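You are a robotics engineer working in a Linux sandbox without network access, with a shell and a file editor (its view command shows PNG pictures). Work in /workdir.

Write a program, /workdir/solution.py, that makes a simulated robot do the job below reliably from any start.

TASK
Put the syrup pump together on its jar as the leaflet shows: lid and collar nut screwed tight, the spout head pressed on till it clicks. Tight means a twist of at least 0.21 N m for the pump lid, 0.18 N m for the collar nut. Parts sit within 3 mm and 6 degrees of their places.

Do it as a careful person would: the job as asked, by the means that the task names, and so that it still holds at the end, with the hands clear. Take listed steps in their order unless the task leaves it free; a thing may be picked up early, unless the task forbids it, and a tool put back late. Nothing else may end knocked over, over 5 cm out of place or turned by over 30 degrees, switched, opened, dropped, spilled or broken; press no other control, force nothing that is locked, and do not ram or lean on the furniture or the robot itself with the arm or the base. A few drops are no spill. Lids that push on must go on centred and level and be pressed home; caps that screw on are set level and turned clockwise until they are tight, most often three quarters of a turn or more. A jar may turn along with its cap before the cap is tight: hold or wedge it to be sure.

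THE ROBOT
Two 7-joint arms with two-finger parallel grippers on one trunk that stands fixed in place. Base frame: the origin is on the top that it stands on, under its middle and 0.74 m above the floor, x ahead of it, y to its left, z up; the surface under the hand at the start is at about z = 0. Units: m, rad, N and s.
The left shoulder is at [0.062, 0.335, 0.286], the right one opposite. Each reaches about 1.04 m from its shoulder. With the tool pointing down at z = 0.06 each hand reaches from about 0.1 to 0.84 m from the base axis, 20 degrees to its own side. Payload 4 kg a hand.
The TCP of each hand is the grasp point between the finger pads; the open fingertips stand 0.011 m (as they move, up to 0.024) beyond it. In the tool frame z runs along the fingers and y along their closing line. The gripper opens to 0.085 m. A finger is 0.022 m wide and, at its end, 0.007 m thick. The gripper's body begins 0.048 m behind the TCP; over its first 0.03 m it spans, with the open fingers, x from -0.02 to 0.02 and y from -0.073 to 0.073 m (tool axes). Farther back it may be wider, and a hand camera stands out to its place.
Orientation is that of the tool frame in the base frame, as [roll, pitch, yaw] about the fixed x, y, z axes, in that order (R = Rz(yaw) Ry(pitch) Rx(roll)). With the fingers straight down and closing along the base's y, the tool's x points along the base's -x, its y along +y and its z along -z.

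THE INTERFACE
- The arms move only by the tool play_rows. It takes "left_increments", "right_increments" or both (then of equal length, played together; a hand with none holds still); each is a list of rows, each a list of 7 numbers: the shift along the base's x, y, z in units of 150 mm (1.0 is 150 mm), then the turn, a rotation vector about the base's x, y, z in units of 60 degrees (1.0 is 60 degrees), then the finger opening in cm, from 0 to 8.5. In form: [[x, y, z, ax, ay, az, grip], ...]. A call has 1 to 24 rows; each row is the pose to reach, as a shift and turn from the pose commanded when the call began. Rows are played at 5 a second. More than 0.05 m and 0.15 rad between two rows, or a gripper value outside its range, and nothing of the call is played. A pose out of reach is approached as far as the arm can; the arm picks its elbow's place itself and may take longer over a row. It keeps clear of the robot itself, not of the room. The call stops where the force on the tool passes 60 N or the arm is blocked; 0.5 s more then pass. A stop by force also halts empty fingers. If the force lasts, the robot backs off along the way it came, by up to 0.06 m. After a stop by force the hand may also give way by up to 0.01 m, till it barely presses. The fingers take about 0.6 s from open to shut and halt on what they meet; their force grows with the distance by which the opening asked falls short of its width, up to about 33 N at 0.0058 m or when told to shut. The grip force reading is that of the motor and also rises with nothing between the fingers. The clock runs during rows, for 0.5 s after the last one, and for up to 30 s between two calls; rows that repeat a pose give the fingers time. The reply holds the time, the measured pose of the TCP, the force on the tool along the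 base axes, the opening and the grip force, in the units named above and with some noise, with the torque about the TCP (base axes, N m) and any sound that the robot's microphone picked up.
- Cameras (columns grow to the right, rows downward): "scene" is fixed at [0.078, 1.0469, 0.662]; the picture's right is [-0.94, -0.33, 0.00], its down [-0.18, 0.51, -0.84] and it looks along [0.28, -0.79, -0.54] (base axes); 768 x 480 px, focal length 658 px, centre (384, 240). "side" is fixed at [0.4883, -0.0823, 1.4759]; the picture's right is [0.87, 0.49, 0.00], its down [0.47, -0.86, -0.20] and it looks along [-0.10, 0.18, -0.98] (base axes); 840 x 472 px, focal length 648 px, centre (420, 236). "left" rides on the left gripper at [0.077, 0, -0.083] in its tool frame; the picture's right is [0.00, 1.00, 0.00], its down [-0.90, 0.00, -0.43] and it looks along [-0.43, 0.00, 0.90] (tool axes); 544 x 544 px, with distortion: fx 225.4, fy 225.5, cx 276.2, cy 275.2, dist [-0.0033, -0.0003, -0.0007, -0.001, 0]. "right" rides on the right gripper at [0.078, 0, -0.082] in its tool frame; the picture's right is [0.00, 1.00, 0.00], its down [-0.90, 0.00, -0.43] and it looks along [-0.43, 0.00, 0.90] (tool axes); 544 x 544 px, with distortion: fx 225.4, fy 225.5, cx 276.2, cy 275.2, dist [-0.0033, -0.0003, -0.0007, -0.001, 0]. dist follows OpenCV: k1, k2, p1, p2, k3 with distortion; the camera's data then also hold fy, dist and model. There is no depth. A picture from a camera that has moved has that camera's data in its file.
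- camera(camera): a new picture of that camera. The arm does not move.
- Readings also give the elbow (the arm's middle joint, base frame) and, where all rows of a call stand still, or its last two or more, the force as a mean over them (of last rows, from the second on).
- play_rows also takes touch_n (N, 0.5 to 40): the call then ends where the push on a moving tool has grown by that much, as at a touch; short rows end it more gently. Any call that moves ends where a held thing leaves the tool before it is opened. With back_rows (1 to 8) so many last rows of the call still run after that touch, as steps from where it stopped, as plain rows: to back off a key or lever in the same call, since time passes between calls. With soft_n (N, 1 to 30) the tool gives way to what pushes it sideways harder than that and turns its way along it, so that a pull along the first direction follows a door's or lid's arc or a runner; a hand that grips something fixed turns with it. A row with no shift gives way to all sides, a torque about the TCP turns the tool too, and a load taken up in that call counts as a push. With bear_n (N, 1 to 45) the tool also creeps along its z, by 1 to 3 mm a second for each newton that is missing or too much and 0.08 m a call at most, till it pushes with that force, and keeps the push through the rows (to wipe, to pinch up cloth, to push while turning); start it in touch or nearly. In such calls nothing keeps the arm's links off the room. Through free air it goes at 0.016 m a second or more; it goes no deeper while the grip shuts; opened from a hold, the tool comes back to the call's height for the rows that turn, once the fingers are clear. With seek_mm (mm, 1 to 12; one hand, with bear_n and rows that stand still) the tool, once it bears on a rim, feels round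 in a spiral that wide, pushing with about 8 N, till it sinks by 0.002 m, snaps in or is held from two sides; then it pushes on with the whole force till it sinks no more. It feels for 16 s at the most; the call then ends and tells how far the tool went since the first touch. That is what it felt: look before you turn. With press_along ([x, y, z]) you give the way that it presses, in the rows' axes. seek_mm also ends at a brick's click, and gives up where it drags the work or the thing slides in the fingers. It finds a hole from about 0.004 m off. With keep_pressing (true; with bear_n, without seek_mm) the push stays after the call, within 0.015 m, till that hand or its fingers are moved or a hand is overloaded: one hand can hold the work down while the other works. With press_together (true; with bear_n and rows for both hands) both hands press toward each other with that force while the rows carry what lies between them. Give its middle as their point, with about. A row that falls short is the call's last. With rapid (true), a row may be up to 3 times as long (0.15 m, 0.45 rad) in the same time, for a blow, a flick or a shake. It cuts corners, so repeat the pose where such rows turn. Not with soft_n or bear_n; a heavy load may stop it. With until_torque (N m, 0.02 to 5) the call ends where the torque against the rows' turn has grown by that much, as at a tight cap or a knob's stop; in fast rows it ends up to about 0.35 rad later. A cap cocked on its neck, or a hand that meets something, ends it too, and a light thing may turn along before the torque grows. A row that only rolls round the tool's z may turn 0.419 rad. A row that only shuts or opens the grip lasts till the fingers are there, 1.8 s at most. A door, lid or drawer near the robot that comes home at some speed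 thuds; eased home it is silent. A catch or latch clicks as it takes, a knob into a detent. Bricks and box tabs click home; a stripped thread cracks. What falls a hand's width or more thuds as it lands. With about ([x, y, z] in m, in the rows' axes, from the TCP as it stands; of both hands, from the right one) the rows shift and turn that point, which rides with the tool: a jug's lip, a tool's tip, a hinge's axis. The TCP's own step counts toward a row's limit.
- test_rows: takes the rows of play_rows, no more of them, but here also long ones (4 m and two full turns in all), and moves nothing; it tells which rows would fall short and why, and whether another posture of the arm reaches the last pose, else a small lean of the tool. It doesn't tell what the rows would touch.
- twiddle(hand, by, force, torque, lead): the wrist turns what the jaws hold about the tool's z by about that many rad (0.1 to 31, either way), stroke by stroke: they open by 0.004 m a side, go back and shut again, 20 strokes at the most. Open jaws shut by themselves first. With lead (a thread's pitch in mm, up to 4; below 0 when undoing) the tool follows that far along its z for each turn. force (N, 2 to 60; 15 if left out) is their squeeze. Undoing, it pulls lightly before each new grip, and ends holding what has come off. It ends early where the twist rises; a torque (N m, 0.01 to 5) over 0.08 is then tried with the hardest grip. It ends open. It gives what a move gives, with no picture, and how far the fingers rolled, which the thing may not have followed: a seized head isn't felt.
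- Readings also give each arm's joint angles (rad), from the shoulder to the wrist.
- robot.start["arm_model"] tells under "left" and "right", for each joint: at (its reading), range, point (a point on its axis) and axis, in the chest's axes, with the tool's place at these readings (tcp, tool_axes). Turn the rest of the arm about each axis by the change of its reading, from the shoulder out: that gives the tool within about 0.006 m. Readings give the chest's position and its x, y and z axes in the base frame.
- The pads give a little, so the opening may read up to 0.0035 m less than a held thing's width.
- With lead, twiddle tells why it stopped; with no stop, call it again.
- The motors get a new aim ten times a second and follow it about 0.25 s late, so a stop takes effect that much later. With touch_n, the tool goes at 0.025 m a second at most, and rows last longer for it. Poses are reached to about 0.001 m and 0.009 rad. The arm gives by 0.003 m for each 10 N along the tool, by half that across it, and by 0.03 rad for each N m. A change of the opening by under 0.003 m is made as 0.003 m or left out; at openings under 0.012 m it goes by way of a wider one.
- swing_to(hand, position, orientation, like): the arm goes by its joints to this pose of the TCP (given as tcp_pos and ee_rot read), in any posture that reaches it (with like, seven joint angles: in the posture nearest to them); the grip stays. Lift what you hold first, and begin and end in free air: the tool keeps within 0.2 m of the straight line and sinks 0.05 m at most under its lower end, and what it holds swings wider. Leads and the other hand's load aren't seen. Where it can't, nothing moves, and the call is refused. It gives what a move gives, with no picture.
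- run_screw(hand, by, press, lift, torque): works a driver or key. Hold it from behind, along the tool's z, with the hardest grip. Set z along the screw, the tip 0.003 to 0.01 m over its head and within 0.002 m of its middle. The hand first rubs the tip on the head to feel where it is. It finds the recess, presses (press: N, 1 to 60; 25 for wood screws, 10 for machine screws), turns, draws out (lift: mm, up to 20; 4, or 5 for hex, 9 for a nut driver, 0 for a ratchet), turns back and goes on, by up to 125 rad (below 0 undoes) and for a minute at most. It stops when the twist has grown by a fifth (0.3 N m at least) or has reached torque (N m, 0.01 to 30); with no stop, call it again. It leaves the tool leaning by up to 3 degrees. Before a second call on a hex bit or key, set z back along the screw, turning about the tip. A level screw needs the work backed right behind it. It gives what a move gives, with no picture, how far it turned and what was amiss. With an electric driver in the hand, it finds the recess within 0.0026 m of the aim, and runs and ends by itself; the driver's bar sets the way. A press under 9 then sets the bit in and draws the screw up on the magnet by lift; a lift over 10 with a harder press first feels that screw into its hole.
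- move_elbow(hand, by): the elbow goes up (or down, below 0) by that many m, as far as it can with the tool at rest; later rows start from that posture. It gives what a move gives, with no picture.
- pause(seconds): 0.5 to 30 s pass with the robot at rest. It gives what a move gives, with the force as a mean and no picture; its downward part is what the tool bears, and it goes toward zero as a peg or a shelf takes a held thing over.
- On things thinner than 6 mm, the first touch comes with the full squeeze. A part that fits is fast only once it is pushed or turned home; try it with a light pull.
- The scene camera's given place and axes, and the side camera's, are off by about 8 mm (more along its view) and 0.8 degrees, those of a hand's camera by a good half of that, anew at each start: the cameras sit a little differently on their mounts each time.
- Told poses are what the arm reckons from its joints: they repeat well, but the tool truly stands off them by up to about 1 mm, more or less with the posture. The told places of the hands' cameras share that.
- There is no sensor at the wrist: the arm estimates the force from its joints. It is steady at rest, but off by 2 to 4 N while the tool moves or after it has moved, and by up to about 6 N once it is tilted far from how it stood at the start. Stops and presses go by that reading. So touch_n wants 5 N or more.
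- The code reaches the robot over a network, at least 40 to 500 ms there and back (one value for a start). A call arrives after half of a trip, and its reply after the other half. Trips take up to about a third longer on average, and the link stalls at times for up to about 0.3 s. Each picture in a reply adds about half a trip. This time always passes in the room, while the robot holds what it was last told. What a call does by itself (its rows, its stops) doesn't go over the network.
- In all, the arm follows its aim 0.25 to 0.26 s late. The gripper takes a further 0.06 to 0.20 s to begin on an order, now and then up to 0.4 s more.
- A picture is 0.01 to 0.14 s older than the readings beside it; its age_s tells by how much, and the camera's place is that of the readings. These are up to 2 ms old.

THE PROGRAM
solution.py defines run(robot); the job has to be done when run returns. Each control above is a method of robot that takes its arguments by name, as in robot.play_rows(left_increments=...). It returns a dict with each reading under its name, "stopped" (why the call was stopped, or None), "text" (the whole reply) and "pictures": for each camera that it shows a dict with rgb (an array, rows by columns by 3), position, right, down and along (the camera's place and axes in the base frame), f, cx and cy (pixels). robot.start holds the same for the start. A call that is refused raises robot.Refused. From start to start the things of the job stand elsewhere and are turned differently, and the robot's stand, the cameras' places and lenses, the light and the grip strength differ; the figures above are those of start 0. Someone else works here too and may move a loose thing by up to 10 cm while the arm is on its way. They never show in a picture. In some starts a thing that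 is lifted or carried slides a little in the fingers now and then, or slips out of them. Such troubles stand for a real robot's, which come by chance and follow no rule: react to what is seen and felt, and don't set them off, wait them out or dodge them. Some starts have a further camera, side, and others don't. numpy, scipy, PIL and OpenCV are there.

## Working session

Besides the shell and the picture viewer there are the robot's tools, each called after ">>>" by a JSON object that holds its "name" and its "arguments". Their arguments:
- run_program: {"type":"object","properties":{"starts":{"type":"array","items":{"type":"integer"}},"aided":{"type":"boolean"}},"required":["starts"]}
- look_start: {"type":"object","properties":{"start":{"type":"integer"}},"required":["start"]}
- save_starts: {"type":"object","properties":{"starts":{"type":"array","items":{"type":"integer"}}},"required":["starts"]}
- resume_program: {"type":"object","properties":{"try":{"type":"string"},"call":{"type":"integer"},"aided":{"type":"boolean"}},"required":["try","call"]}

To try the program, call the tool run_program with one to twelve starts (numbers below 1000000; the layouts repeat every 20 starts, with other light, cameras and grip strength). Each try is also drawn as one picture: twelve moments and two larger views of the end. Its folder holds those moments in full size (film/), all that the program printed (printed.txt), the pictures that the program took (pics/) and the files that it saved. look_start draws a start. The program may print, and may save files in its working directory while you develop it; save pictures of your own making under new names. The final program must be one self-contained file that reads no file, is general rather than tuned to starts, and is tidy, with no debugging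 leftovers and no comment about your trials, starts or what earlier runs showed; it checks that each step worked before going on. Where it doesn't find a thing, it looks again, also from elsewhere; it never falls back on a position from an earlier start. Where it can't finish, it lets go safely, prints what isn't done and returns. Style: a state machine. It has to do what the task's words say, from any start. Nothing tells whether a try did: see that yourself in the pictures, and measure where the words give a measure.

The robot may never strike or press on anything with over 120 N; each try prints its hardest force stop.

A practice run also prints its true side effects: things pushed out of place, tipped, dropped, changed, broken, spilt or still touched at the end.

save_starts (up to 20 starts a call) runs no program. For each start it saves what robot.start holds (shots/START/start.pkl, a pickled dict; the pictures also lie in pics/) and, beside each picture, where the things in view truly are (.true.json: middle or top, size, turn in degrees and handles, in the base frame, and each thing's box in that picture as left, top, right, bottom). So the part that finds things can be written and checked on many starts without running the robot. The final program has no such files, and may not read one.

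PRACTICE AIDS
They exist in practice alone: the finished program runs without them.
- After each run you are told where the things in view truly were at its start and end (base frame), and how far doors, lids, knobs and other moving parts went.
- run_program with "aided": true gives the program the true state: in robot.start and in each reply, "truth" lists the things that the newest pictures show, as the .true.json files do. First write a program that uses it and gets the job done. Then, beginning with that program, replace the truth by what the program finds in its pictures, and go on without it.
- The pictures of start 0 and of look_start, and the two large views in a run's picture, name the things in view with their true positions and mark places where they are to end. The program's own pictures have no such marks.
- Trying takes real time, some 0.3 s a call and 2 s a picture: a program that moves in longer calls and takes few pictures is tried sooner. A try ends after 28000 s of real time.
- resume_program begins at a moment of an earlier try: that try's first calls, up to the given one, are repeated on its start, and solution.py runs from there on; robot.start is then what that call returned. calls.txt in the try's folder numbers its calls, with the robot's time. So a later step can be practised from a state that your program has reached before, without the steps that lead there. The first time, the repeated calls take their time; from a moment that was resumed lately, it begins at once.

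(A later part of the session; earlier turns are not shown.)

```bash
cd /workdir && python3 build.py && cat src/30_arm.py src/70_holds.py
```

```text
# ----------------------------------------------------------------------------
# The arms: kinematics, body and the calls that move them
# ----------------------------------------------------------------------------

FULL_OPENING = 0.085
ROW_STEP, ROW_TURN, ROWS_PER_CALL = 0.046, 0.14, 24
JOINT_STEP, JOINT_MARGIN = 0.15, 0.06
GIVE = 0.0003  # metres that the arm yields for each newton along the tool
NO_LOAD = np.zeros((0, 4))


def tip_depth(opening):
    """How far the fingertips stand beyond the TCP; the fingers swing on an arc."""
    return np.sqrt(0.0571 ** 2 - (opening / 2 - 0.0051) ** 2) - 0.0327


def hand_spheres(opening):
    """Rows of x, y, z and radius, in the tool frame, that cover the gripper, its cameras and the box on its back."""
    tip, half = tip_depth(opening), opening / 2
    central = [(0, 0, -0.100, 0.042), (0, 0, -0.140, 0.046), (0.085, 0, -0.093, 0.028), (0.055, 0, -0.112, 0.022),
               (0, 0, -0.062, 0.014)]
    paired = [(0.060, 0.026, -0.168, 0.028), (-0.043, 0.009, -0.096, 0.021), (-0.043, 0.009, -0.115, 0.021),
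              (0, 0.054, -0.085, 0.021), (0, 0.020, -0.073, 0.025), (0, half + 0.022, tip - 0.060, 0.018),
              *[(x, half + 0.013, tip - 0.048, 0.012) for x in (-0.005, 0.005)],
              *[(0, half + 0.0075, tip - back, 0.0075) for back in (0.014, 0.028)],
              *[(x, half + 0.0035, tip - back, 0.0035)
                for x in (-0.0075, 0.0075) for back in (0.0035, 0.013, 0.023, 0.034)],
              (0, half + 0.0035, tip - 0.0035, 0.0035)]
    return np.array(central + [(x, side * y, z, radius) for x, y, z, radius in paired for side in (1, -1)])


class Arm:
    """One arm: its model, its last readings and the pose that it was last told."""

    # Spheres along the links: from joint, to joint, share of the way, radius.
    LINKS = np.array([(1, 3, 0.4, 0.055), (1, 3, 0.6, 0.055), (1, 3, 0.8, 0.06), (1, 3, 1.0, 0.07),
                      (3, 5, 0.25, 0.055), (3, 5, 0.5, 0.05), (3, 5, 0.75, 0.05), (3, 5, 1.0, 0.06),
                      (5, 6, 0.4, 0.052), (5, 6, 0.75, 0.048)])
    HAND = np.array([(0, 0.03, -0.015, 0.036), (0, -0.03, -0.015, 0.036),
                     (0, 0.04, -0.07, 0.045), (0, -0.04, -0.07, 0.045),
                     (-0.01, 0, -0.12, 0.056), (0.08, 0, -0.095, 0.034), (0.055, 0, -0.168, 0.05)])

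    def __init__(self, name, start):
        model = start["arm_model"][name]
        chest = pose_of(start["chest position"], np.transpose(start["chest axes"]))
        self.name = name
        self.rest = np.array(model["at"])
        self.low, self.high = np.transpose(model["range"])
        self.points = transform(chest, model["point"])
        self.axes = unit(np.array(model["axis"]) @ chest[:3, :3].T)
        self.cross = np.cross(self.axes[:, None], -np.eye(3))
        self.tool = chest @ pose_of(model["tcp"], Rotation.from_matrix(np.transpose(model["tool_axes"])).as_matrix())
        self.base = self.points[0] * (1, 1, 0)
        self.read(start)
        self.aim, self.aim_readings, self.order = self.pose, 1, FULL_OPENING
        self.load = NO_LOAD

    def read(self, reply):
        axes = Rotation.from_euler("xyz", reply[self.name + "_ee_rot"]).as_matrix()
        self.pose = pose_of(reply[self.name + "_tcp_pos"], axes)
        self.joints = np.array(reply[self.name + "_joint angles"])
        self.opening = reply[self.name + "_gripper_width"]
        self.force = np.array(reply.get(self.name + "_mean force", reply[self.name + "_ft_force"]))
        self.torque = np.array(reply[self.name + "_ft_torque"])

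    def forward(self, joints):
        """For rows of joint angles: the tool poses, and each joint's point and axis."""
        count = len(joints)
        rotation, origin = np.tile(np.eye(3), (count, 1, 1)), np.zeros((count, 3))
        points, axes = np.empty((count, 7, 3)), np.empty((count, 7, 3))
        for i, cross in enumerate(self.cross):
            points[:, i], axes[:, i] = rotation @ self.points[i] + origin, rotation @ self.axes[i]
            angle = (joints[:, i] - self.rest[i])[:, None, None]
            rotation = rotation @ (np.eye(3) + np.sin(angle) * cross + (1 - np.cos(angle)) * (cross @ cross))
            origin = points[:, i] - rotation @ self.points[i]
        poses = np.tile(np.eye(4), (count, 1, 1))
        poses[:, :3, :3], poses[:, :3, 3] = rotation @ self.tool[:3, :3], rotation @ self.tool[:3, 3] + origin
        return poses, points, axes

    def solve(self, joints, goals, rounds=8):
        """Go to the goals by the least joint motion, as the arm does; gives joints and whether they got there."""
        for _ in range(rounds):
            poses, points, axes = self.forward(joints)
            error = np.hstack(gap(poses, goals))
            jacobian = np.concatenate([np.cross(axes, poses[:, None, :3, 3] - points), axes], axis=2)
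            normal = np.swapaxes(jacobian, 1, 2) @ jacobian + 2e-5 * np.eye(6)
            step = (jacobian @ np.linalg.solve(normal, error[..., None]))[..., 0]
            joints = joints + step / np.maximum(1, np.abs(step).max(axis=1, keepdims=True) / 0.3)
        return joints, (np.abs(error).max(axis=1) < 0.003) & (self.slack(joints) > JOINT_MARGIN)

    def slack(self, joints):
        """How far each posture is from a joint's end, or from a straight elbow or wrist, where the arm is erratic."""
        from_ends = np.minimum(joints - self.low, self.high - joints).min(axis=-1)
        return np.min([from_ends, joints[..., 3] - 0.2, 2 * np.abs(joints[..., 5]) - 0.24], axis=0)

    def postures(self, goals, swivels=(0.0,)):
        """Elbow-up postures for each goal, by swivel and wrist flip: (goals, kinds, 7), and which are good."""
        straight, points, axes = (item[0] for item in self.forward(np.zeros((1, 7))))
        sense = np.sign(axes[:, 2])
        upper, fore, hand = np.diff([points[1, 2], points[3, 2], points[5, 2], straight[2, 3]])
        shape = (len(goals), 2 * len(swivels))
        goals = np.repeat(goals, shape[1], axis=0)
        swivel = np.tile(np.repeat(swivels, 2), shape[0])
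        flip = np.tile([1, -1], len(goals) // 2)

        wrist = goals[:, :3, 3] - hand * goals[:, :3, 2] - self.base - UP * points[1, 2]
        bend = np.arccos(np.clip((length(wrist) ** 2 - upper ** 2 - fore ** 2) / (2 * upper * fore), -0.9, 0.99))
        radius = length(wrist[:, :2])
        aside = np.arcsin(np.clip(fore * np.sin(bend) * np.sin(swivel) / radius, -0.95, 0.95))
        joints = np.zeros((len(goals), 7))
        joints[:, 0] = sense[0] * wrap(np.arctan2(wrist[:, 1], wrist[:, 0]) - aside)
        joints[:, 1] = (np.arctan2(radius * np.cos(aside), wrist[:, 2])
                        - np.arctan2(fore * np.sin(bend) * np.cos(swivel), upper + fore * np.cos(bend)))
        joints[:, 2], joints[:, 3] = sense[2] * swivel, bend

        poses, _, axes = self.forward(joints)
        basis = np.stack([np.cross(axes[:, 5], poses[:, :3, 2]), axes[:, 5], poses[:, :3, 2]], axis=2)
        rest = np.swapaxes(basis, 1, 2) @ goals[:, :3, :3] @ np.swapaxes(poses[:, :3, :3], 1, 2) @ basis
        joints[:, 4] = sense[4] * np.arctan2(flip * rest[:, 1, 2], flip * rest[:, 0, 2])
        joints[:, 5] = flip * np.arccos(np.clip(rest[:, 2, 2], -1, 1))
        joints[:, 6] = sense[6] * np.arctan2(flip * rest[:, 2, 1], -flip * rest[:, 2, 0])
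        joints, good = self.solve(joints, goals)
        return joints.reshape(*shape, 7), good.reshape(shape)

    def link_spheres(self, points):
        first, second = self.LINKS[:, 0].astype(int), self.LINKS[:, 1].astype(int)
        return points[:, first] + self.LINKS[:, 2:3] * (points[:, second] - points[:, first]), self.LINKS[:, 3]

    def outline(self, joints):
        """Centres, for each posture, and radii of a few spheres that cover the arm; the last seven are the hand."""
        poses, points, _ = self.forward(joints)
        centres, radii = self.link_spheres(points)
        shoulder = np.stack([points[:, 1], 0.8 * points[:, 1] + 0.2 * points[:, 3]], axis=1)
        return (np.concatenate([shoulder, centres, transform_all(poses, self.HAND[:, :3])], axis=1),
                np.r_[0.072, 0.058, radii, self.HAND[:, 3]])


class Rig:
    """The robot's controls, in terms of poses."""

    def __init__(self, robot):
        self.robot = robot
        self.arms = [Arm(name, robot.start) for name in ("left", "right")]

    def other(self, arm):
        return self.arms[arm is self.arms[0]]

    def call(self, control, **arguments):
        try:
            reply = getattr(self.robot, control)(**arguments)
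        except self.robot.Refused as refusal:
            raise Setback(f"{control} was refused: {refusal}") from refusal
        if "left_tcp_pos" in reply:
            for arm in self.arms:
                arm.read(reply)
        return reply

    def special(self, control, arm, **arguments):
        """Use a control that steers the hand by itself."""
        reply = self.call(control, hand=arm.name, **arguments)
        arm.aim, arm.aim_readings = arm.pose, 0
        return reply

    def play(self, arm, path, **options):
        """Play rows of poses; tells whether all were played, and gives the last reply."""
        for first in range(0, len(path), ROWS_PER_CALL):
            chunk = np.asarray(path[first:first + ROWS_PER_CALL])
            offset, rotation = gap(arm.aim, chunk)
            rows = np.column_stack([offset / 0.15, rotation / (60 * DEGREE), np.full(len(chunk), 100 * arm.order)])
            reply = self.call("play_rows", **{arm.name + "_increments": rows.tolist()}, **options)
            whole = not reply["stopped"] and not any(words in reply["text"] for words in ("out of reach", "would meet"))
            self.track_aim(arm, chunk[-1], whole, options)
            if not whole:
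                break
        return whole, reply

    @staticmethod
    def track_aim(arm, told, whole, options):
        """Rows count from the commanded pose: follow it, and learn it better from the readings after free moves."""
        offset, rotation = gap(arm.aim, told)
        if not whole and "touch_n" in options:
            share = gap(arm.aim, arm.pose)[0] @ offset / (offset @ offset + 1e-12)
            arm.aim, arm.aim_readings = moved(arm.aim, share * offset, share * rotation), 0
        elif not whole:
            arm.aim, arm.aim_readings = arm.pose, 0
        elif "bear_n" in options:
            arm.aim, arm.aim_readings = moved(told, UP * (arm.pose[2, 3] - told[2, 3] - GIVE * options["bear_n"])), 0
        elif (length(offset) > 0.004 or length(rotation) > 0.1) and length(arm.force) < 7:
            arm.aim_readings += 1
            arm.aim = moved(told, *np.divide(gap(told, arm.pose), arm.aim_readings))
        else:
            arm.aim = told

    def glide(self, arm, *goals, step=ROW_STEP, **options):
        """Move in straight lines through the goals."""
        path = []
        for start, goal in zip([arm.aim, *goals], goals):
            offset, rotation = gap(start, goal)
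            path.extend(between(start, goal, 1 + int(max(length(offset) / step, length(rotation) / ROW_TURN))))
        return self.play(arm, path, **options)

    @staticmethod
    def insist(outcome):
        """Raise a setback unless the move went all the way."""
        whole, reply = outcome
        if not whole:
            raise Setback("a move ended early: " + (reply["stopped"] or "out of reach"))

    def stay(self, arm, rows=1, **options):
        return self.play(arm, [arm.aim] * rows, **options)[1]

    def set_fingers(self, arm, opening):
        arm.order = float(np.clip(opening, 0, FULL_OPENING))
        self.stay(arm, 2)

    def picture(self, arm):
        self.stay(arm)
        return self.call("camera", camera=arm.name)["pictures"][arm.name]


# ----------------------------------------------------------------------------
# Choosing how to take a part and where to put it. A hold is a pose of the tool in the part's frame;
# its spin is the turn about the part's axis that makes no difference to a round part.
# ----------------------------------------------------------------------------

PLAY, AWKWARD = 0.010, 6.5
BACK_OFF = shift(z=-0.05)
SPINS = np.arange(24) * np.pi / 12
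LEVEL_SPINS = np.add.outer((0, np.pi), 0.15 * np.arange(-3, 4)).ravel()
TILTS = np.arange(-11, 13) * np.pi / 12
# Where on the pads the part's axis is pinched: how far in from the tips, how far aside, and what that costs.
PAD_SPOTS = [(0.011, 0, 0), (0.008, 0, 0.1), (0.005, 0, 0.3), (0.008, 0.005, 0.4), (0.008, -0.005, 0.4),
             (0.0045, 0.0055, 0.9), (0.0045, -0.0055, 0.9)]

Hold = namedtuple("Hold", "cost pose width spin")
Plan = namedtuple("Plan", "cost part arm hold target final")


def slant_of(tools):
    """How far the fingers point from straight down, and more where the camera hangs under them."""
    return np.arccos(np.clip(-tools[..., 2, 2], -1, 1)) + 0.4 * np.maximum(0, -tools[..., 2, 0])


def key_of(array):
    return tuple(array.round(4).ravel())


class Chooser:
    """Weighs holds, arms and places against each other."""

    def __init__(self, planner):
        self.planner, self.world, self.arms = planner, planner.world, planner.rig.arms
        self.shunned, self.staged = [], set()

    def holds(self, part, grips, tilts=TILTS):
        """The holds by which the hand can take the part as it lies, the cheapest first."""
        pose, clearance, holds = self.world.poses[part], self.planner.hand_clearance, []
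        for rank, grip in enumerate(grips):
            width, upward = grip.width, (pose @ grip.frame)[2, :3]
            spins = SPINS if abs(upward[2]) > 0.9 else np.arctan2(upward[1], upward[0]) + LEVEL_SPINS
            spun = np.array([grip.frame @ turn(z=spin) @ shift(y=grip.aside) for spin in spins])
            tilted = np.array([POINT_DOWN @ turn(y=tilt) for tilt in tilts])
            on_pads = np.array([shift(aside, 0, depth - tip_depth(width)) for depth, aside, _ in PAD_SPOTS])
            poses = (spun[:, None, None] @ tilted[:, None] @ on_pads).reshape(-1, 4, 4)
            spin, _, spot = np.unravel_index(np.arange(len(poses)), (len(spins), len(tilts), len(PAD_SPOTS)))
            tools = pose @ poses
            good = np.flatnonzero(tools[:, 2, 2] < -0.1)
            for opening, back in [(width + 0.003, 0), *[(width + PLAY, back) for back in (0, 0.012, 0.028, 0.05)]]:
                good = good[clearance(tools[good] @ shift(z=-back), opening, skip=[part] * (opening < 0.006)) > 0.0007]
            good = good[clearance(shift(z=0.02) @ tools[good], width, skip=[part]) > 0.0007]
            room = clearance(tools[good], width + PLAY, skip=[part, *self.world.stacked], top=False)
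            costs = (0.4 * rank + np.array(PAD_SPOTS)[spot[good], 2] + 80 * np.maximum(0, 0.012 - room)
                     + slant_of(tools[good]) ** 2 + 4 * np.abs(tools[good, 2, 1]) * (len(spins) < len(SPINS)))
            holds += [Hold(cost, poses[i], width, spins[spin[i]] * part.spins) for cost, i in zip(costs, good)]
        return sorted(holds, key=score_of)

    def room_to_let_go(self, part, places, hold):
        """For each pose of the part the clearance of the hand that sets it there and opens."""
        tools = places @ hold.pose
        return np.min([self.planner.hand_clearance(tools @ shift(z=-back), hold.width + wider, skip=[part])
                       for back, wider in ((0, 0), (0, PLAY), (0.03, PLAY))], axis=0)

    def takers(self, part, holds):
        """The best few (cost, arm, hold) for each arm, no two of them turned alike."""
        distinct = list({key_of(hold.pose[:3, :3]): hold for hold in reversed(holds)}.values())
        if not distinct:
            return
        tools = self.world.poses[part] @ np.array([hold.pose for hold in distinct])
        for arm in self.arms:
            costs = (self.planner.ease(arm, tools @ BACK_OFF, tools) + [hold.cost for hold in distinct]
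                     + 1.5 * length(tools[:, :3, 3] - arm.base))
            failures = np.zeros(len(tools))
            for tool in [tool for other, tool in self.shunned if other is arm]:
                offset, rotation = gap(np.tile(tool, (len(tools), 1, 1)), tools)
                failures += (length(offset) < 0.04) * (0.25 + 0.75 * np.exp(-length(rotation) ** 2 / 0.3))
            costs += np.where(failures < 1.4, 4 * failures, np.inf)
            yield from ((costs[i], arm, distinct[i]) for i in np.argsort(costs)[:12] if np.isfinite(costs[i]))

    def best_target(self, part, arm, hold, start, targets, rise):
        """The cost and pose of the best of the targets for a part in that hold, or None."""
        tools = targets @ hold.pose
        good = np.flatnonzero(tools[:, 2, 2] < 0.2)
        room = self.room_to_let_go(part, targets[good], hold)
        good = good[room > 0.0007]
        if not len(good):
            return None
        tools = tools[good]
        crowd = self.planner.hand_clearance(tools, hold.width + PLAY, skip=[part, JAR, *self.world.stacked], top=False)
        joints = arm.postures(np.array([start, *tools]))[0][:, 0]
        journey = 0.3 * np.abs(joints[1:] - joints[0]).max(axis=1) + length(tools[:, :3, 3] - start[:3, 3])
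        costs = (self.planner.ease(arm, shift(z=rise) @ tools, tools @ BACK_OFF, tools) + slant_of(tools) ** 2
                 + 40 * np.maximum(0, 0.04 - crowd) + journey + length(tools[:, :3, 3] - arm.base))
        return (costs.min(), targets[good[np.argmin(costs)]]) if np.isfinite(costs.min()) else None

    def transfer(self, part, holds, targets_for, rise, final):
        """The best plan to take the part by one of the holds to one of the targets for that hold, or None."""
        usable, verdicts = [], {}
        for hold in holds:
            kind = key_of(turn(z=-hold.spin) @ hold.pose)
            if kind not in verdicts:
                targets = targets_for(hold)[::5]
                targets = targets[(targets @ hold.pose)[:, 2, 2] < 0.2]
                verdicts[kind] = len(targets) and self.room_to_let_go(part, targets, hold).max() > 0.0007
            if verdicts[kind]:
                usable.append(hold)
        plans = []
        for cost, arm, hold in self.takers(part, usable):
            best = self.best_target(part, arm, hold, self.world.poses[part] @ hold.pose, targets_for(hold), rise)
            if best:
                plans.append(Plan(cost + best[0], part, arm, hold, best[1], final))
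        return min(plans, key=score_of, default=None)

    def seats(self, part):
        """The poses in which the part may be let go on the pump."""
        place = self.world.poses[JAR] @ shift(z=part.release)
        return np.array([place @ turn(z=spin) for spin in ([0.0] if part is SPOUT else SPINS)])

    def free_spots(self, part):
        """A few roomy spots on the top that both arms reach well."""
        spots = top_grid([(0.22, -0.28), (min(0.6, self.world.top[1, 0] - 0.15), 0.3)], 0.02).reshape(-1, 3)
        room = np.min([self.world.distance(spots + UP * height, [part], top=False) for height in (0.005, 0.04)], axis=0)
        merit = np.where(room > part.reach + 0.012, room - 0.1 * length(spots - (0.4, 0, 0)), -np.inf)
        for _ in range(3):
            if np.isfinite(merit.max()):
                yield spots[np.argmax(merit)]
                merit[length(spots - spots[np.argmax(merit)]) < 0.1] = -np.inf

    def resting_places(self, part):
        """For each way to set the part down, the best first, a function that gives the poses for it in a given hold.

        Where the hand cannot set it flat, it is let go with a lean, and drops the rest of the way.
        """
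        spots = [pose_of(spot) @ turn(z=yaw) for spot in self.free_spots(part) for yaw in SPINS[::2]]
        spots = np.reshape(spots, (-1, 4, 4))
        for rest in [rest for rest in part.rests if rest[2, 2] > -0.7]:
            sides = [rest] if rest[2, 2] > 0.99 else [rest, rest @ turn(z=np.pi)]
            for lean in part.topple * np.array([0, 0.5, 0.75, 1]):
                axes = heading(SPINS[::3] if lean else SPINS[:1])
                attitudes = [turn(*lean * axis) @ side for side in sides for axis in axes]
                places = np.concatenate([spots @ part.resting(attitude, np.zeros(3)) for attitude in attitudes])
                yield lambda hold, places=places: places @ turn(z=-hold.spin)

    def staging(self, part):
        """A plan to set the part down in the open, from where it is easier to take; or None."""
        holds = self.holds(part, part.grips + part.odd_grips)
        plans = (self.transfer(part, holds, places, 0.05, False) for places in self.resting_places(part))
        return next(filter(None, plans), None)

    def to_build(self, part):
        """A plan that builds the part in; else one that moves it, or a neighbour in its way, into the open."""
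        seats, steepest = self.seats(part), {SPOUT: 0.3, LID: 0.55, NUT: 0.55, RING: 0.55}.get(part, 1.7)
        plan = self.transfer(part, self.holds(part, part.grips, TILTS[np.abs(TILTS) < steepest]), lambda hold: seats,
                             self.world.pump().height + 0.03 - part.release, True)
        if plan and plan.cost > AWKWARD and part not in self.staged:
            staging = self.staging(part)
            plan = staging if staging and staging.cost < plan.cost - 2.5 else plan
        centre = transform(self.world.poses[part], part.centre)
        gaps = {other: length(transform(pose, other.cloud) - centre).min() for other, pose in self.world.poses.items()
                if other in STEPS and other not in (part, *self.world.stacked)}
        for other in [part, *sorted((other for other in gaps if gaps[other] < 0.09), key=gaps.get)]:
            plan = plan or self.staging(other)
        if plan and not plan.final:
            self.staged.add(plan.part)
        return plan

    def to_drive(self, part):
        """A plan to take a part that sits on the pump from straight above, to screw or press it home; or None."""
        seat = self.world.poses[JAR] @ shift(z=part.seat)
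        grips = [grip for grip in part.grips if grip.width == part.grips[0].width]
        holds = [hold for hold in self.holds(part, grips, [0.0])
                 if length(hold.pose[:2, 3]) < 0.001 and self.room_to_let_go(part, seat[None], hold)[0] > 0.0015]
        plans = [Plan(cost, part, arm, hold, None, True) for cost, arm, hold in self.takers(part, holds)]
        return min(plans, key=score_of, default=None)

    def to_set_down(self, plan, inside):
        """The plan changed to set the held part down in the open, or None."""
        hold = plan.hold._replace(pose=inverse(inside))
        for places in self.resting_places(plan.part):
            best = self.best_target(plan.part, plan.arm, hold, plan.arm.aim, places(hold), 0.05)
            if best:
                return plan._replace(target=best[1], final=False)
        return None
```

```bash
cd /workdir && cat src/40_planner.py src/15_shapes.py
```

```text
# ----------------------------------------------------------------------------
# Planning: postures and ways that keep clear of everything known
# ----------------------------------------------------------------------------

SWIVELS = (0.0, 0.6, -0.6, 1.1, -1.1)
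TRAVEL_MARGIN, CARRY_HEIGHT, CLIMB = 0.025, 0.06, 1.5
RISES = np.arange(18) * 0.015
EXITS = np.vstack([np.outer((0, 0.05, 0.1, 0.16, 0.22, 0.3, 0.4), UP),
                   *[0.11 * heading(np.arange(6) * np.pi / 3) + UP * rise for rise in (0.02, 0.14, 0.28)]])


class NoWay(Setback):
    """No clear way was found; nothing has moved."""


def rows_needed(offset, rotation):
    return np.maximum(length(offset) / ROW_STEP, length(rotation) / ROW_TURN)


def as_rows(start, path, postures):
    """Thin a finely sampled path out to rows that the robot allows, slow enough to keep the elbow where foreseen."""
    offset, rotation = gap(np.concatenate([start[None], path[:-1]]), path)
    swiftest = np.abs(np.diff(postures, axis=0)).max(axis=1)
    effort = np.cumsum(np.maximum(rows_needed(offset, rotation), swiftest / JOINT_STEP))
    count = int(effort[-1]) + 1
    rows = []
    for mark in np.arange(1, count + 1) * effort[-1] / count:
        i = min(np.searchsorted(effort, mark), len(path) - 1)
        before, spent = (path[i - 1], effort[i - 1]) if i else (start, 0.0)
        share = (mark - spent) / max(effort[i] - spent, 1e-9)
        rows.append(moved(before, share * offset[i], share * rotation[i]))
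    return rows


def spaces_between(centres, radii, others, other_radii):
    """For a stack of sets of spheres: how far each sphere is from the nearest of the other spheres."""
    return (length(centres[:, :, None] - others[:, None]) - radii[:, None] - other_radii).min(axis=2)


class Planner:
    """Chooses postures and ways, and has the rig follow them."""

    def __init__(self, rig, world):
        self.rig, self.world = rig, world

    def hand_room(self, poses, opening, load=NO_LOAD, **among):
        """For each tool pose the distance of each sphere of hand and load from the things in the room."""
        spheres = np.vstack([hand_spheres(opening), load])
        return self.world.distance(transform_all(poses, spheres[:, :3]), **among) - spheres[:, 3]

    def hand_clearance(self, poses, opening, load=NO_LOAD, **among):
        return self.hand_room(poses, opening, load, **among).min(axis=1)

    def arm_clearance(self, arm, joints, alone=False):
        """Least distance of the links from the room, and of links and hand from the robot, for each posture.

        With alone, the other arm is taken to be away but for its shoulder.
        """
        centres, radii = arm.outline(joints)
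        other = self.rig.other(arm)
        others, other_radii = other.outline(other.joints[None])
        count = 1 if alone else len(other_radii)
        from_room = self.world.distance(centres[:, 2:-7]) - radii[2:-7]
        from_itself = spaces_between(centres[:, 9:], radii[9:], centres[:, :4], radii[:4])
        from_other = spaces_between(centres[:, 2:], radii[2:], others[:, :count], other_radii[:count])
        return np.hstack([from_room, from_itself, from_other]).min(axis=1)

    def strain(self, arm, joints, alone=False):
        """How awkward each posture is; infinite where it would touch something."""
        room = self.arm_clearance(arm, joints, alone)
        elbow = arm.forward(joints)[1][:, 3, 2]
        cost = (2 * np.maximum(0, 0.45 - arm.slack(joints)) + 15 * np.maximum(0, 0.06 - room)
                + 0.3 * (joints[:, 5] < 0) + 2 * np.maximum(0, 0.55 - elbow) + 0.1 * np.abs(joints[:, 2]))
        return np.where(room > (0.022 if alone else 0.012), cost, np.inf)

    def ease(self, arm, *stations):
        """For stacks of poses passed in turn: the strain of the best posture for each, with the other arm away."""
        joints, good = arm.postures(stations[0], SWIVELS[:3])
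        kinds, wound = good.shape[1], np.maximum(0, np.abs(joints[:, 0, 6]) - 2.2)
        cost = np.full(good.size, np.inf)
        index = np.flatnonzero(good)
        joints, worst = joints.reshape(-1, 7)[index], np.zeros(len(index))
        for station in stations if len(index) else ():
            joints, good = arm.solve(joints, station[index // kinds], 5)
            worst = np.maximum(worst, np.where(good, self.strain(arm, joints, alone=True), np.inf))
        cost[index] = worst
        trespass = np.maximum(0, 0.42 - length((stations[-1][:, :3, 3] - self.rig.other(arm).base)[:, :2]))
        return cost.reshape(-1, kinds).min(axis=1) + 8 * trespass + wound

    def follow(self, arm, joints, paths):
        """Predict the postures along equally long paths: (paths, poses, 7), and which paths can be followed."""
        track, good = [], np.ones(len(paths), bool)
        for i in range(paths.shape[1]):
            before = joints
            joints, reached = arm.solve(joints, paths[:, i], 3)
            good &= reached | (arm.slack(joints) > arm.slack(before) - 0.002) & (i < 8)
            good &= (np.abs(joints - before).max(axis=1) < 0.6) & (joints[:, 5] * before[:, 5] >= 0)
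            track.append(joints)
        return np.stack(track, axis=1), good

    def clear_test(self, arm, goal):
        """A test for poses on the way to the goal.

        The hand, with its load or with its fingers on their way, keeps a margin; near the ends what room it has there.
        """
        narrow, wide = sorted((arm.opening, arm.order or arm.opening))
        load, ends = hand_spheres(narrow) if wide - narrow > 0.005 else arm.load, np.array([arm.aim, goal])
        enough = np.repeat([0.01, 0.018 if len(arm.load) else 0.01], [len(hand_spheres(wide)), len(load)])
        at_ends = np.minimum(self.hand_room(ends, wide, load), enough) - 0.002

        def clear(stack):
            poses = stack.reshape(-1, 4, 4)
            away = np.maximum(0, length(poses[:, None, :3, 3] - ends[:, :3, 3]) - 0.04)
            needed = np.minimum(TRAVEL_MARGIN, (at_ends + 0.15 * away[..., None]).min(axis=1))
            return (self.hand_room(poses, wide, load) >= needed).all(axis=1).reshape(stack.shape[:-2])
        return clear

    def low_ways(self, arm, goal):
        """Short ways of 40 poses that rise only where they must, so that a load is never higher than need be."""
        clear, spheres = self.clear_test(arm, goal), np.vstack([hand_spheres(arm.opening), arm.load])
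        offset, rotation = gap(arm.aim, goal)
        share, ways = np.linspace(0, 1, 30), []
        for bow in (0, 0.3, -0.3, 0.6, -0.6) if length(offset[:2]) > 0.05 else ():
            shifts = np.outer(share, offset) + np.outer(bow * np.sin(np.pi * share), np.cross(UP, offset))
            for extra in (0, -2 * np.pi * np.sign(rotation[2])):
                poses = np.array([moved(moved(arm.aim, along, done * rotation), 0, done * extra * UP)
                                  for along, done in zip(shifts, share)])
                lowest = (transform_all(poses, spheres[:, :3])[..., 2] - spheres[:, 3]).min(axis=1)
                poses[:, 2, 3] += CARRY_HEIGHT - lowest
                blocked = ~clear(np.array([shift(z=rise) for rise in RISES])[:, None] @ poses)
                heights = poses[:, 2, 3] + np.max(blocked * (RISES[:, None] + RISES[1]), axis=0)
                heights[[0, -1]] = np.maximum(heights[[0, -1]], (arm.aim[2, 3], goal[2, 3]))
                poses[:, 2, 3] = np.max(heights - CLIMB * length(poses[:, None, :2, 3] - poses[:, :2, 3]), axis=1)
                path = np.concatenate([between(arm.aim, poses[0], 6), poses[1:], between(poses[-1], goal, 5)])
                if clear(path).all():
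                    ways.append((path[1:, 2, 3] @ rows_needed(*gap(path[:-1], path[1:])), path))
        return [(path[None], None) for _, path in sorted(ways, key=score_of)]

    @staticmethod
    def exits(arm, pose, postures, clear):
        """Clear straight lines from a pose into free air: their poses, the postures at their ends, and their cost."""
        lines = np.array([between(pose, shift(*offset) @ pose, 5) for offset in EXITS])
        free = clear(lines).all(axis=1)
        for line_, offset in zip(lines[free], EXITS[free]):
            joints, good = arm.solve(postures, np.tile(line_[-1], (len(postures), 1, 1)))
            if good.any() or not offset.any():
                yield line_, joints[good] if good.any() else joints, length(offset) + 3 * length(offset[:2])

    def ways(self, arm, goal, headroom):
        """Clear ways out, across and in to the goal: 40 poses and 30 postures across for each.

        Short ones that keep the headroom over the pump come first, since someone may have moved it.
        """
        ends, good = arm.postures(goal[None], SWIVELS)
        direct, reached = arm.solve(arm.joints[None], goal[None], 15)
        ends = np.vstack([ends[good], direct[reached]])
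        if not len(ends):
            return
        clear = self.clear_test(arm, goal)
        floor = 0 if headroom is None else self.world.pump().height + headroom
        spheres = np.vstack([hand_spheres(arm.opening), arm.load])
        outs, ins = list(self.exits(arm, arm.aim, arm.joints[None], clear)), list(self.exits(arm, goal, ends, clear))

        def cost(pair):
            lowest = [(transform(line_[-1], spheres[:, :3])[:, 2] - spheres[:, 3]).min() for line_, _, _ in pair]
            return sum(item[2] for item in pair) + 5 * np.maximum(0, floor - np.array(lowest)).sum()

        for (out, begin, _), (in_, over, _) in sorted(((a, b) for a in outs for b in ins), key=cost):
            across = begin + np.linspace(0, 1, 31)[1:, None] * (over - begin)[:, None]
            poses = arm.forward(across.reshape(-1, 7))[0].reshape(-1, 30, 4, 4)
            poses[:, -1] = in_[-1]
            good = clear(poses[:, 2::5]).all(axis=1)
            if good.any():
                good[good] = clear(poses[good]).all(axis=1)
            if good.any():
                yield np.array([[*out, *middle, *in_[-2::-1], goal] for middle in poses[good]]), across[good]

    def best_way(self, arm, goal, then, swinging, bearable=np.inf):
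        """The poses of a way that the arm can follow and go on from, and its postures; or None."""
        onward = [pose for start, end in zip([goal, *then], then) for pose in between(start, end, 3)]
        allowed = min(0.012, self.arm_clearance(arm, arm.joints[None])[0] - 0.002)
        headroom = 0.08 if swinging else 0.015 if length(gap(arm.aim, goal)[0][:2]) > 0.1 else None
        low = self.low_ways(arm, goal) if len(arm.load) and not swinging else []
        for paths, across in chain(low, islice(self.ways(arm, goal, headroom), 16)):
            paths = np.array([[*path, *onward] for path in paths])
            if swinging:
                track, good = self.follow(arm, across[:, -1], paths[:, 35:])
                track = np.concatenate([across, track], axis=1)
            else:
                track, good = self.follow(arm, np.tile(arm.joints, (len(paths), 1)), paths)
            strain = self.strain(arm, track[:, -1])
            good &= strain < bearable
            for i in np.argsort(strain + 0.1 * np.abs(np.diff(track, axis=1)).max(axis=2).sum(axis=1)):
                if good[i] and self.arm_clearance(arm, track[i]).min() > allowed:
                    return paths[i, :40], across[i] if swinging else np.vstack([arm.joints, track[i, :40]])
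        return None

    def raise_elbow(self, arm):
        """Least-motion moves let the elbow drift sideways; bring it back up where that is clear, and tell if so."""
        joints, good = arm.postures(arm.pose[None])
        best = min(joints[good], key=lambda item: np.abs(item - arm.joints)[4:].max(), default=arm.joints)
        rise = np.diff(arm.forward(np.array([arm.joints, best]))[1][:, 3, 2])[0]
        on_the_way = arm.joints + np.linspace(0.2, 1, 5)[:, None] * (best - arm.joints)
        if rise < 0.03 or np.abs(best - arm.joints).max() > 1.8 or self.arm_clearance(arm, on_the_way).min() < 0.03:
            return False
        self.rig.special("move_elbow", arm, by=float(rise - 0.004))
        return True

    def travel(self, arm, goal, then=()):
        """Take the hand to the goal through free air, in a posture that can go on to further poses."""
        postures, good = arm.postures(np.array([goal, *then][-1:]), SWIVELS)
        bearable = 1.0 + self.strain(arm, postures[good]).min(initial=np.inf)
        way = self.best_way(arm, goal, then, False, bearable)
        if way is None and self.raise_elbow(arm):
            way = self.best_way(arm, goal, then, False, bearable)
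        swing = None if way else self.best_way(arm, goal, then, True, bearable)
        if swing:
            self.swing(arm, *swing)
            return
        way = way or self.best_way(arm, goal, then, False)
        if way is None:
            raise NoWay(f"no clear way for the {arm.name} hand")
        rows = np.array([arm.aim, *as_rows(arm.aim, *way)])
        whole, reply = self.rig.play(arm, rows[1:])
        if "blocked" in (reply["stopped"] or ""):
            self.back_out(arm, rows)
        self.rig.insist((whole, reply))

    def back_out(self, arm, rows):
        """Go a few rows back the way the hand came, so that the arm comes free of what it has met."""
        reached = np.argmin(rows_needed(*gap(np.tile(arm.pose, (len(rows), 1, 1)), rows)))
        self.rig.glide(arm, *rows[max(0, reached - 5):max(1, reached)][::-1], step=0.02)

    def swing(self, arm, path, postures):
        """Follow a way, and change the arm's posture while going across."""
        self.rig.insist(self.rig.glide(arm, path[4]))
        reply = self.rig.special("swing_to", arm, position=path[34, :3, 3].tolist(), like=postures[-1].tolist(),
                                 orientation=Rotation.from_matrix(path[34, :3, :3]).as_euler("xyz").tolist())
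        self.rig.insist((not reply["stopped"], reply))
        self.rig.insist(self.rig.glide(arm, path[-1]))

    def park(self, arm, busy_at=()):
        """Hold the hand high by its own shoulder, out of the way of the other hand going to these poses."""
        places = np.array([pointing_down(arm.base + heading(angle) * radius + UP * 0.45, angle + np.pi)
                           for radius in (0.25, 0.34) for angle in np.arange(-8, 9) * np.pi / 12])
        joints, good = (item[:, 0] for item in arm.postures(places))
        way = length(places[:, :3, 3] - arm.aim[:3, 3])
        cost = np.where(good, self.strain(arm, joints, alone=True), np.inf) + 0.5 * way + 0.3 * (way > 0.01)
        cost[self.hand_clearance(places, FULL_OPENING) < TRAVEL_MARGIN] = np.inf
        busy = self.rig.other(arm)
        postures = [busy.joints]
        if len(busy_at):
            reaching, good = busy.postures(np.array(busy_at))
            postures += [*reaching[good], (reaching[good][:1].sum(axis=0) + busy.joints) / (1 + good.any())]
        centres, radii = busy.outline(np.array(postures))
        spaces = spaces_between(*arm.outline(joints), centres.reshape(1, -1, 3), np.tile(radii, len(postures)))
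        cost += 5 * np.maximum(0, 0.16 - spaces).sum(axis=1)
        self.try_in_turn([(arm, places[i]) for i in np.argsort(cost)[:4] if np.isfinite(cost[i])])

    def visit(self, arms, poses, costs=0.0, tidy=True):
        """Take one of the hands to one of the poses, whichever is easiest; gives that arm."""
        costs = np.where(self.hand_clearance(poses, FULL_OPENING) > 0.02, costs, np.inf)
        options = []
        for arm in arms:
            offset, rotation = gap(np.tile(arm.aim, (len(poses), 1, 1)), poses)
            total = costs + self.ease(arm, poses) + 2 * length(offset) + 0.2 * length(rotation)
            options += [(total[i], arm, poses[i]) for i in np.flatnonzero(np.isfinite(total))]
        return self.try_in_turn([option[1:] for option in sorted(options, key=lambda option: option[0])[:4]], tidy)

    def try_in_turn(self, options, tidy=False, then=()):
        """Travel to the first (arm, pose) to which there is a way; tidy parks the other arm first."""
        for arm, pose in options:
            try:
                if tidy:
                    self.park(self.rig.other(arm), [pose])
                if length(np.array(gap(arm.aim, pose))).max() > 0.02 or len(then):
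                    self.travel(arm, pose, then)
                return arm
            except NoWay:
                continue
        raise NoWay("none of the wanted poses can be reached")


# ----------------------------------------------------------------------------
# Shapes as a camera sees them. edges(eye, spacing) gives points and tangents on the lines that
# may show, and hides(points, eye) tells which points lie behind the shape. skin holds points on
# its surface, hulls convex bodies that cover it, and solids the same for keeping clear of it.
# ----------------------------------------------------------------------------

def circle(radius, height, count):
    out = heading((np.arange(count) + 0.5) * 2 * np.pi / count)
    return out * radius + UP * height, np.cross(UP, out)


def line(start, end, spacing):
    count = int(np.clip(length(end - start) / spacing, 1, 40))
    share = (np.arange(count)[:, None] + 0.5) / count
    return start + share * (end - start), np.tile(unit(end - start), (count, 1))


def joined(pieces):
    return [np.concatenate(item) for item in zip(*pieces)]


SPHERE = np.vstack([circle(np.sin(angle), np.cos(angle), 8)[0] for angle in np.arange(5) * np.pi / 4])


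class Lathe:
    """A turned body; its outline's (radius, height) corners, in mm, run up the outside and down the bore."""

    def __init__(self, outline, pose=np.eye(4)):
        self.outline, self.pose, self.into = outline, pose, inverse(pose)
        self.corners = np.array(outline, float) / 1000
        self.runs = np.roll(self.corners, -1, axis=0) - self.corners
        drums = [(max(r, r + dr), z, z + dz) for (r, z), (dr, dz) in zip(self.corners, self.runs) if dz > 0]
        middles = self.corners + self.runs / 2
        areas = np.cumsum(middles[:, 0] * length(self.runs))
        spots = np.interp((np.arange(60) + 0.5) / 60, np.r_[0, areas / areas[-1]], np.arange(len(areas) + 1))
        radius, height = (self.corners[spots.astype(int)] + self.runs[spots.astype(int)] * (spots % 1)[:, None]).T
        self.skin = transform(pose, heading(2.4 * np.arange(60)) * radius[:, None] + UP * height[:, None])
        self.solids = [Cylinder(pose, *drum) for drum in drums]
        self.hulls = [solid.hull() for solid in self.solids]

    def edges(self, eye, spacing):
        eye = transform(self.into, eye)
        pieces = [circle(r, z, int(np.clip(2 * np.pi * r / spacing, 8, 100))) for r, z in self.corners if r > 0]
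        for (r, z), (dr, dz) in zip(self.corners, self.runs):
            graze = (r + dr / dz * (eye[2] - z)) / (length(eye[:2]) + 1e-9) if dz > spacing / 2 else 1
            if abs(graze) < 1:
                for out in heading(np.arctan2(eye[1], eye[0]) + np.arccos(graze) * np.array([-1, 1])):
                    pieces.append(line(out * r + UP * z, out * (r + dr) + UP * (z + dz), spacing))
        points, tangents = joined(pieces)
        return transform(self.pose, points), tangents @ self.pose[:3, :3].T

    def hides(self, points, eye):
        points = transform(self.into, points)
        rays = unit(transform(self.into, eye) - points)
        rise = np.where(np.abs(rays[:, 2:]) < 1e-4, 1e-4, rays[:, 2:])
        (r, z), (dr, dz) = self.corners.T, self.runs.T
        first, more = (z - points[:, 2:]) / rise, dz / rise
        flat, lean, away = [np.sum(a[:, :2] * b[:, :2], axis=1)[:, None]
                            for a, b in ((rays, rays), (rays, points), (points, points))]
        a = flat * more ** 2 - dr ** 2 + 1e-18
        b = (lean + flat * first) * more - r * dr
        discriminant = b ** 2 - a * (away + 2 * lean * first + flat * first ** 2 - r ** 2)
        share = (np.sqrt(np.abs(discriminant)) * np.array([-1, 1])[:, None, None] - b) / a
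        return ((discriminant > 0) & (share > 0) & (share < 1) & (first + share * more > 0.0003)).any(axis=(0, 2))


class Globe:
    """A mirror ball that rests on the origin: beside its rim it shows the line where it mirrors the horizon."""

    def __init__(self, radius):
        self.radius = radius / 1000
        self.centre = UP * self.radius
        self.skin = self.centre + 0.45 * self.radius * np.vstack([np.eye(3), -np.eye(3)])
        self.hulls = [self.centre + self.radius * SPHERE]
        self.solids = [Cylinder(np.eye(4), self.radius, 0, 2 * self.radius)]

    def edges(self, eye, spacing):
        towards = unit(eye - self.centre)
        around, onward = circle(1, 0, int(np.clip(2 * np.pi * self.radius / spacing, 12, 60)))
        axes = pose_along(self.centre, towards)[:3, :3]
        normals = unit(towards + around)
        return joined([(self.centre + self.radius * around @ axes.T, onward @ axes.T),
                       (self.centre + self.radius * normals, unit(np.cross(np.cross(normals, onward), normals)))])

    def hides(self, points, eye):
        rays, towards = unit(eye - points), self.centre - points
        return (np.sum(rays * towards, axis=1) > 0) & (length(np.cross(rays, towards)) < 0.97 * self.radius)


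class Wire:
    """A round wire or tube of a radius, along a course of points; both in mm."""

    def __init__(self, course, radius):
        self.course, self.radius = np.array(course, float) / 1000, radius / 1000
        self.marks = np.r_[0, np.cumsum(length(np.diff(self.course, axis=0)))]
        self.core, self.skin = self.sample(1.5 * self.radius)[0], self.sample(self.marks[-1] / 40)[0]
        self.hulls = [(self.skin[:, None] + self.radius * np.vstack([np.eye(3), -np.eye(3)])).reshape(-1, 3)]
        self.solids = [Cylinder(pose_along(start, run), self.radius, 0, length(run))
                       for start, run in zip(self.course, np.diff(self.course, axis=0))]

    def sample(self, spacing):
        marks = np.arange(spacing / 2, self.marks[-1], spacing)
        points = np.column_stack([np.interp(marks, self.marks, axis) for axis in self.course.T])
        return points, unit(np.diff(self.course, axis=0))[np.searchsorted(self.marks, marks) - 1]

    def edges(self, eye, spacing):
        points, tangents = self.sample(max(spacing, self.marks[-1] / 150))
        aside = self.radius * unit(np.cross(tangents, eye - points))
        return np.vstack([points + aside, points - aside]), np.vstack([tangents, tangents])

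    def hides(self, points, eye):
        rays = unit(eye - points)
        ahead = rays @ self.core.T - np.sum(rays * points, axis=1)[:, None]
        apart = np.sum(self.core ** 2, axis=1) - 2 * points @ self.core.T + np.sum(points ** 2, axis=1)[:, None]
        return ((ahead > self.radius) & (apart - ahead ** 2 < (0.95 * self.radius) ** 2)).any(axis=1)


class Lines:
    """Straight edges, as pairs of ends in mm; they hide nothing."""

    def __init__(self, ends):
        self.ends = np.array(ends, float) / 1000
        self.skin = self.ends.reshape(-1, 3)
        self.hulls, self.solids = [self.skin], []

    def edges(self, eye, spacing):
        return joined([line(start, end, spacing) for start, end in self.ends])

    def hides(self, points, eye):
        return np.zeros(len(points), bool)


class Panel(Lines):
    """A flat rectangle, given by its corners in turn."""

    def __init__(self, corners):
        super().__init__(list(zip(corners, corners[1:] + corners[:1])))
        self.origin, self.sides = self.ends[0, 0], self.ends[:2, 1] - self.ends[:2, 0]
        self.skin = self.origin + (np.array(list(np.ndindex(9, 7))) + 0.5) / (9, 7) @ self.sides
        axes = np.vstack([self.sides, unit(np.cross(*self.sides))])
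        self.into = inverse(axes)
        self.solids = [Box(pose_of(self.origin, unit(axes).T), (0, 0, -0.008), (*length(self.sides), 0))]

    def hides(self, points, eye):
        points, eye = (points - self.origin) @ self.into, (eye - self.origin) @ self.into
        crossing = points[:, :2] + (eye[:2] - points[:, :2]) * points[:, 2:] / (points[:, 2:] - eye[2] + 1e-12)
        return (points[:, 2] * np.sign(eye[2]) < -0.001) & (np.abs(crossing - 0.5) < 0.5).all(axis=1)
```

```bash
cd /workdir && cp -r src src_033 && cat src/*.py | cmp - solution.py && echo "plain build" && awk 'length>120' solution.py | wc -l && grep -nE "open\(|truth|pickle|import os|TODO|debug" solution.py; python3 -m py_compile solution.py && md5sum solution.py
```

```text
plain build
0
8e0ce1716d56f4082d8067fb1b86dbad  solution.py
```

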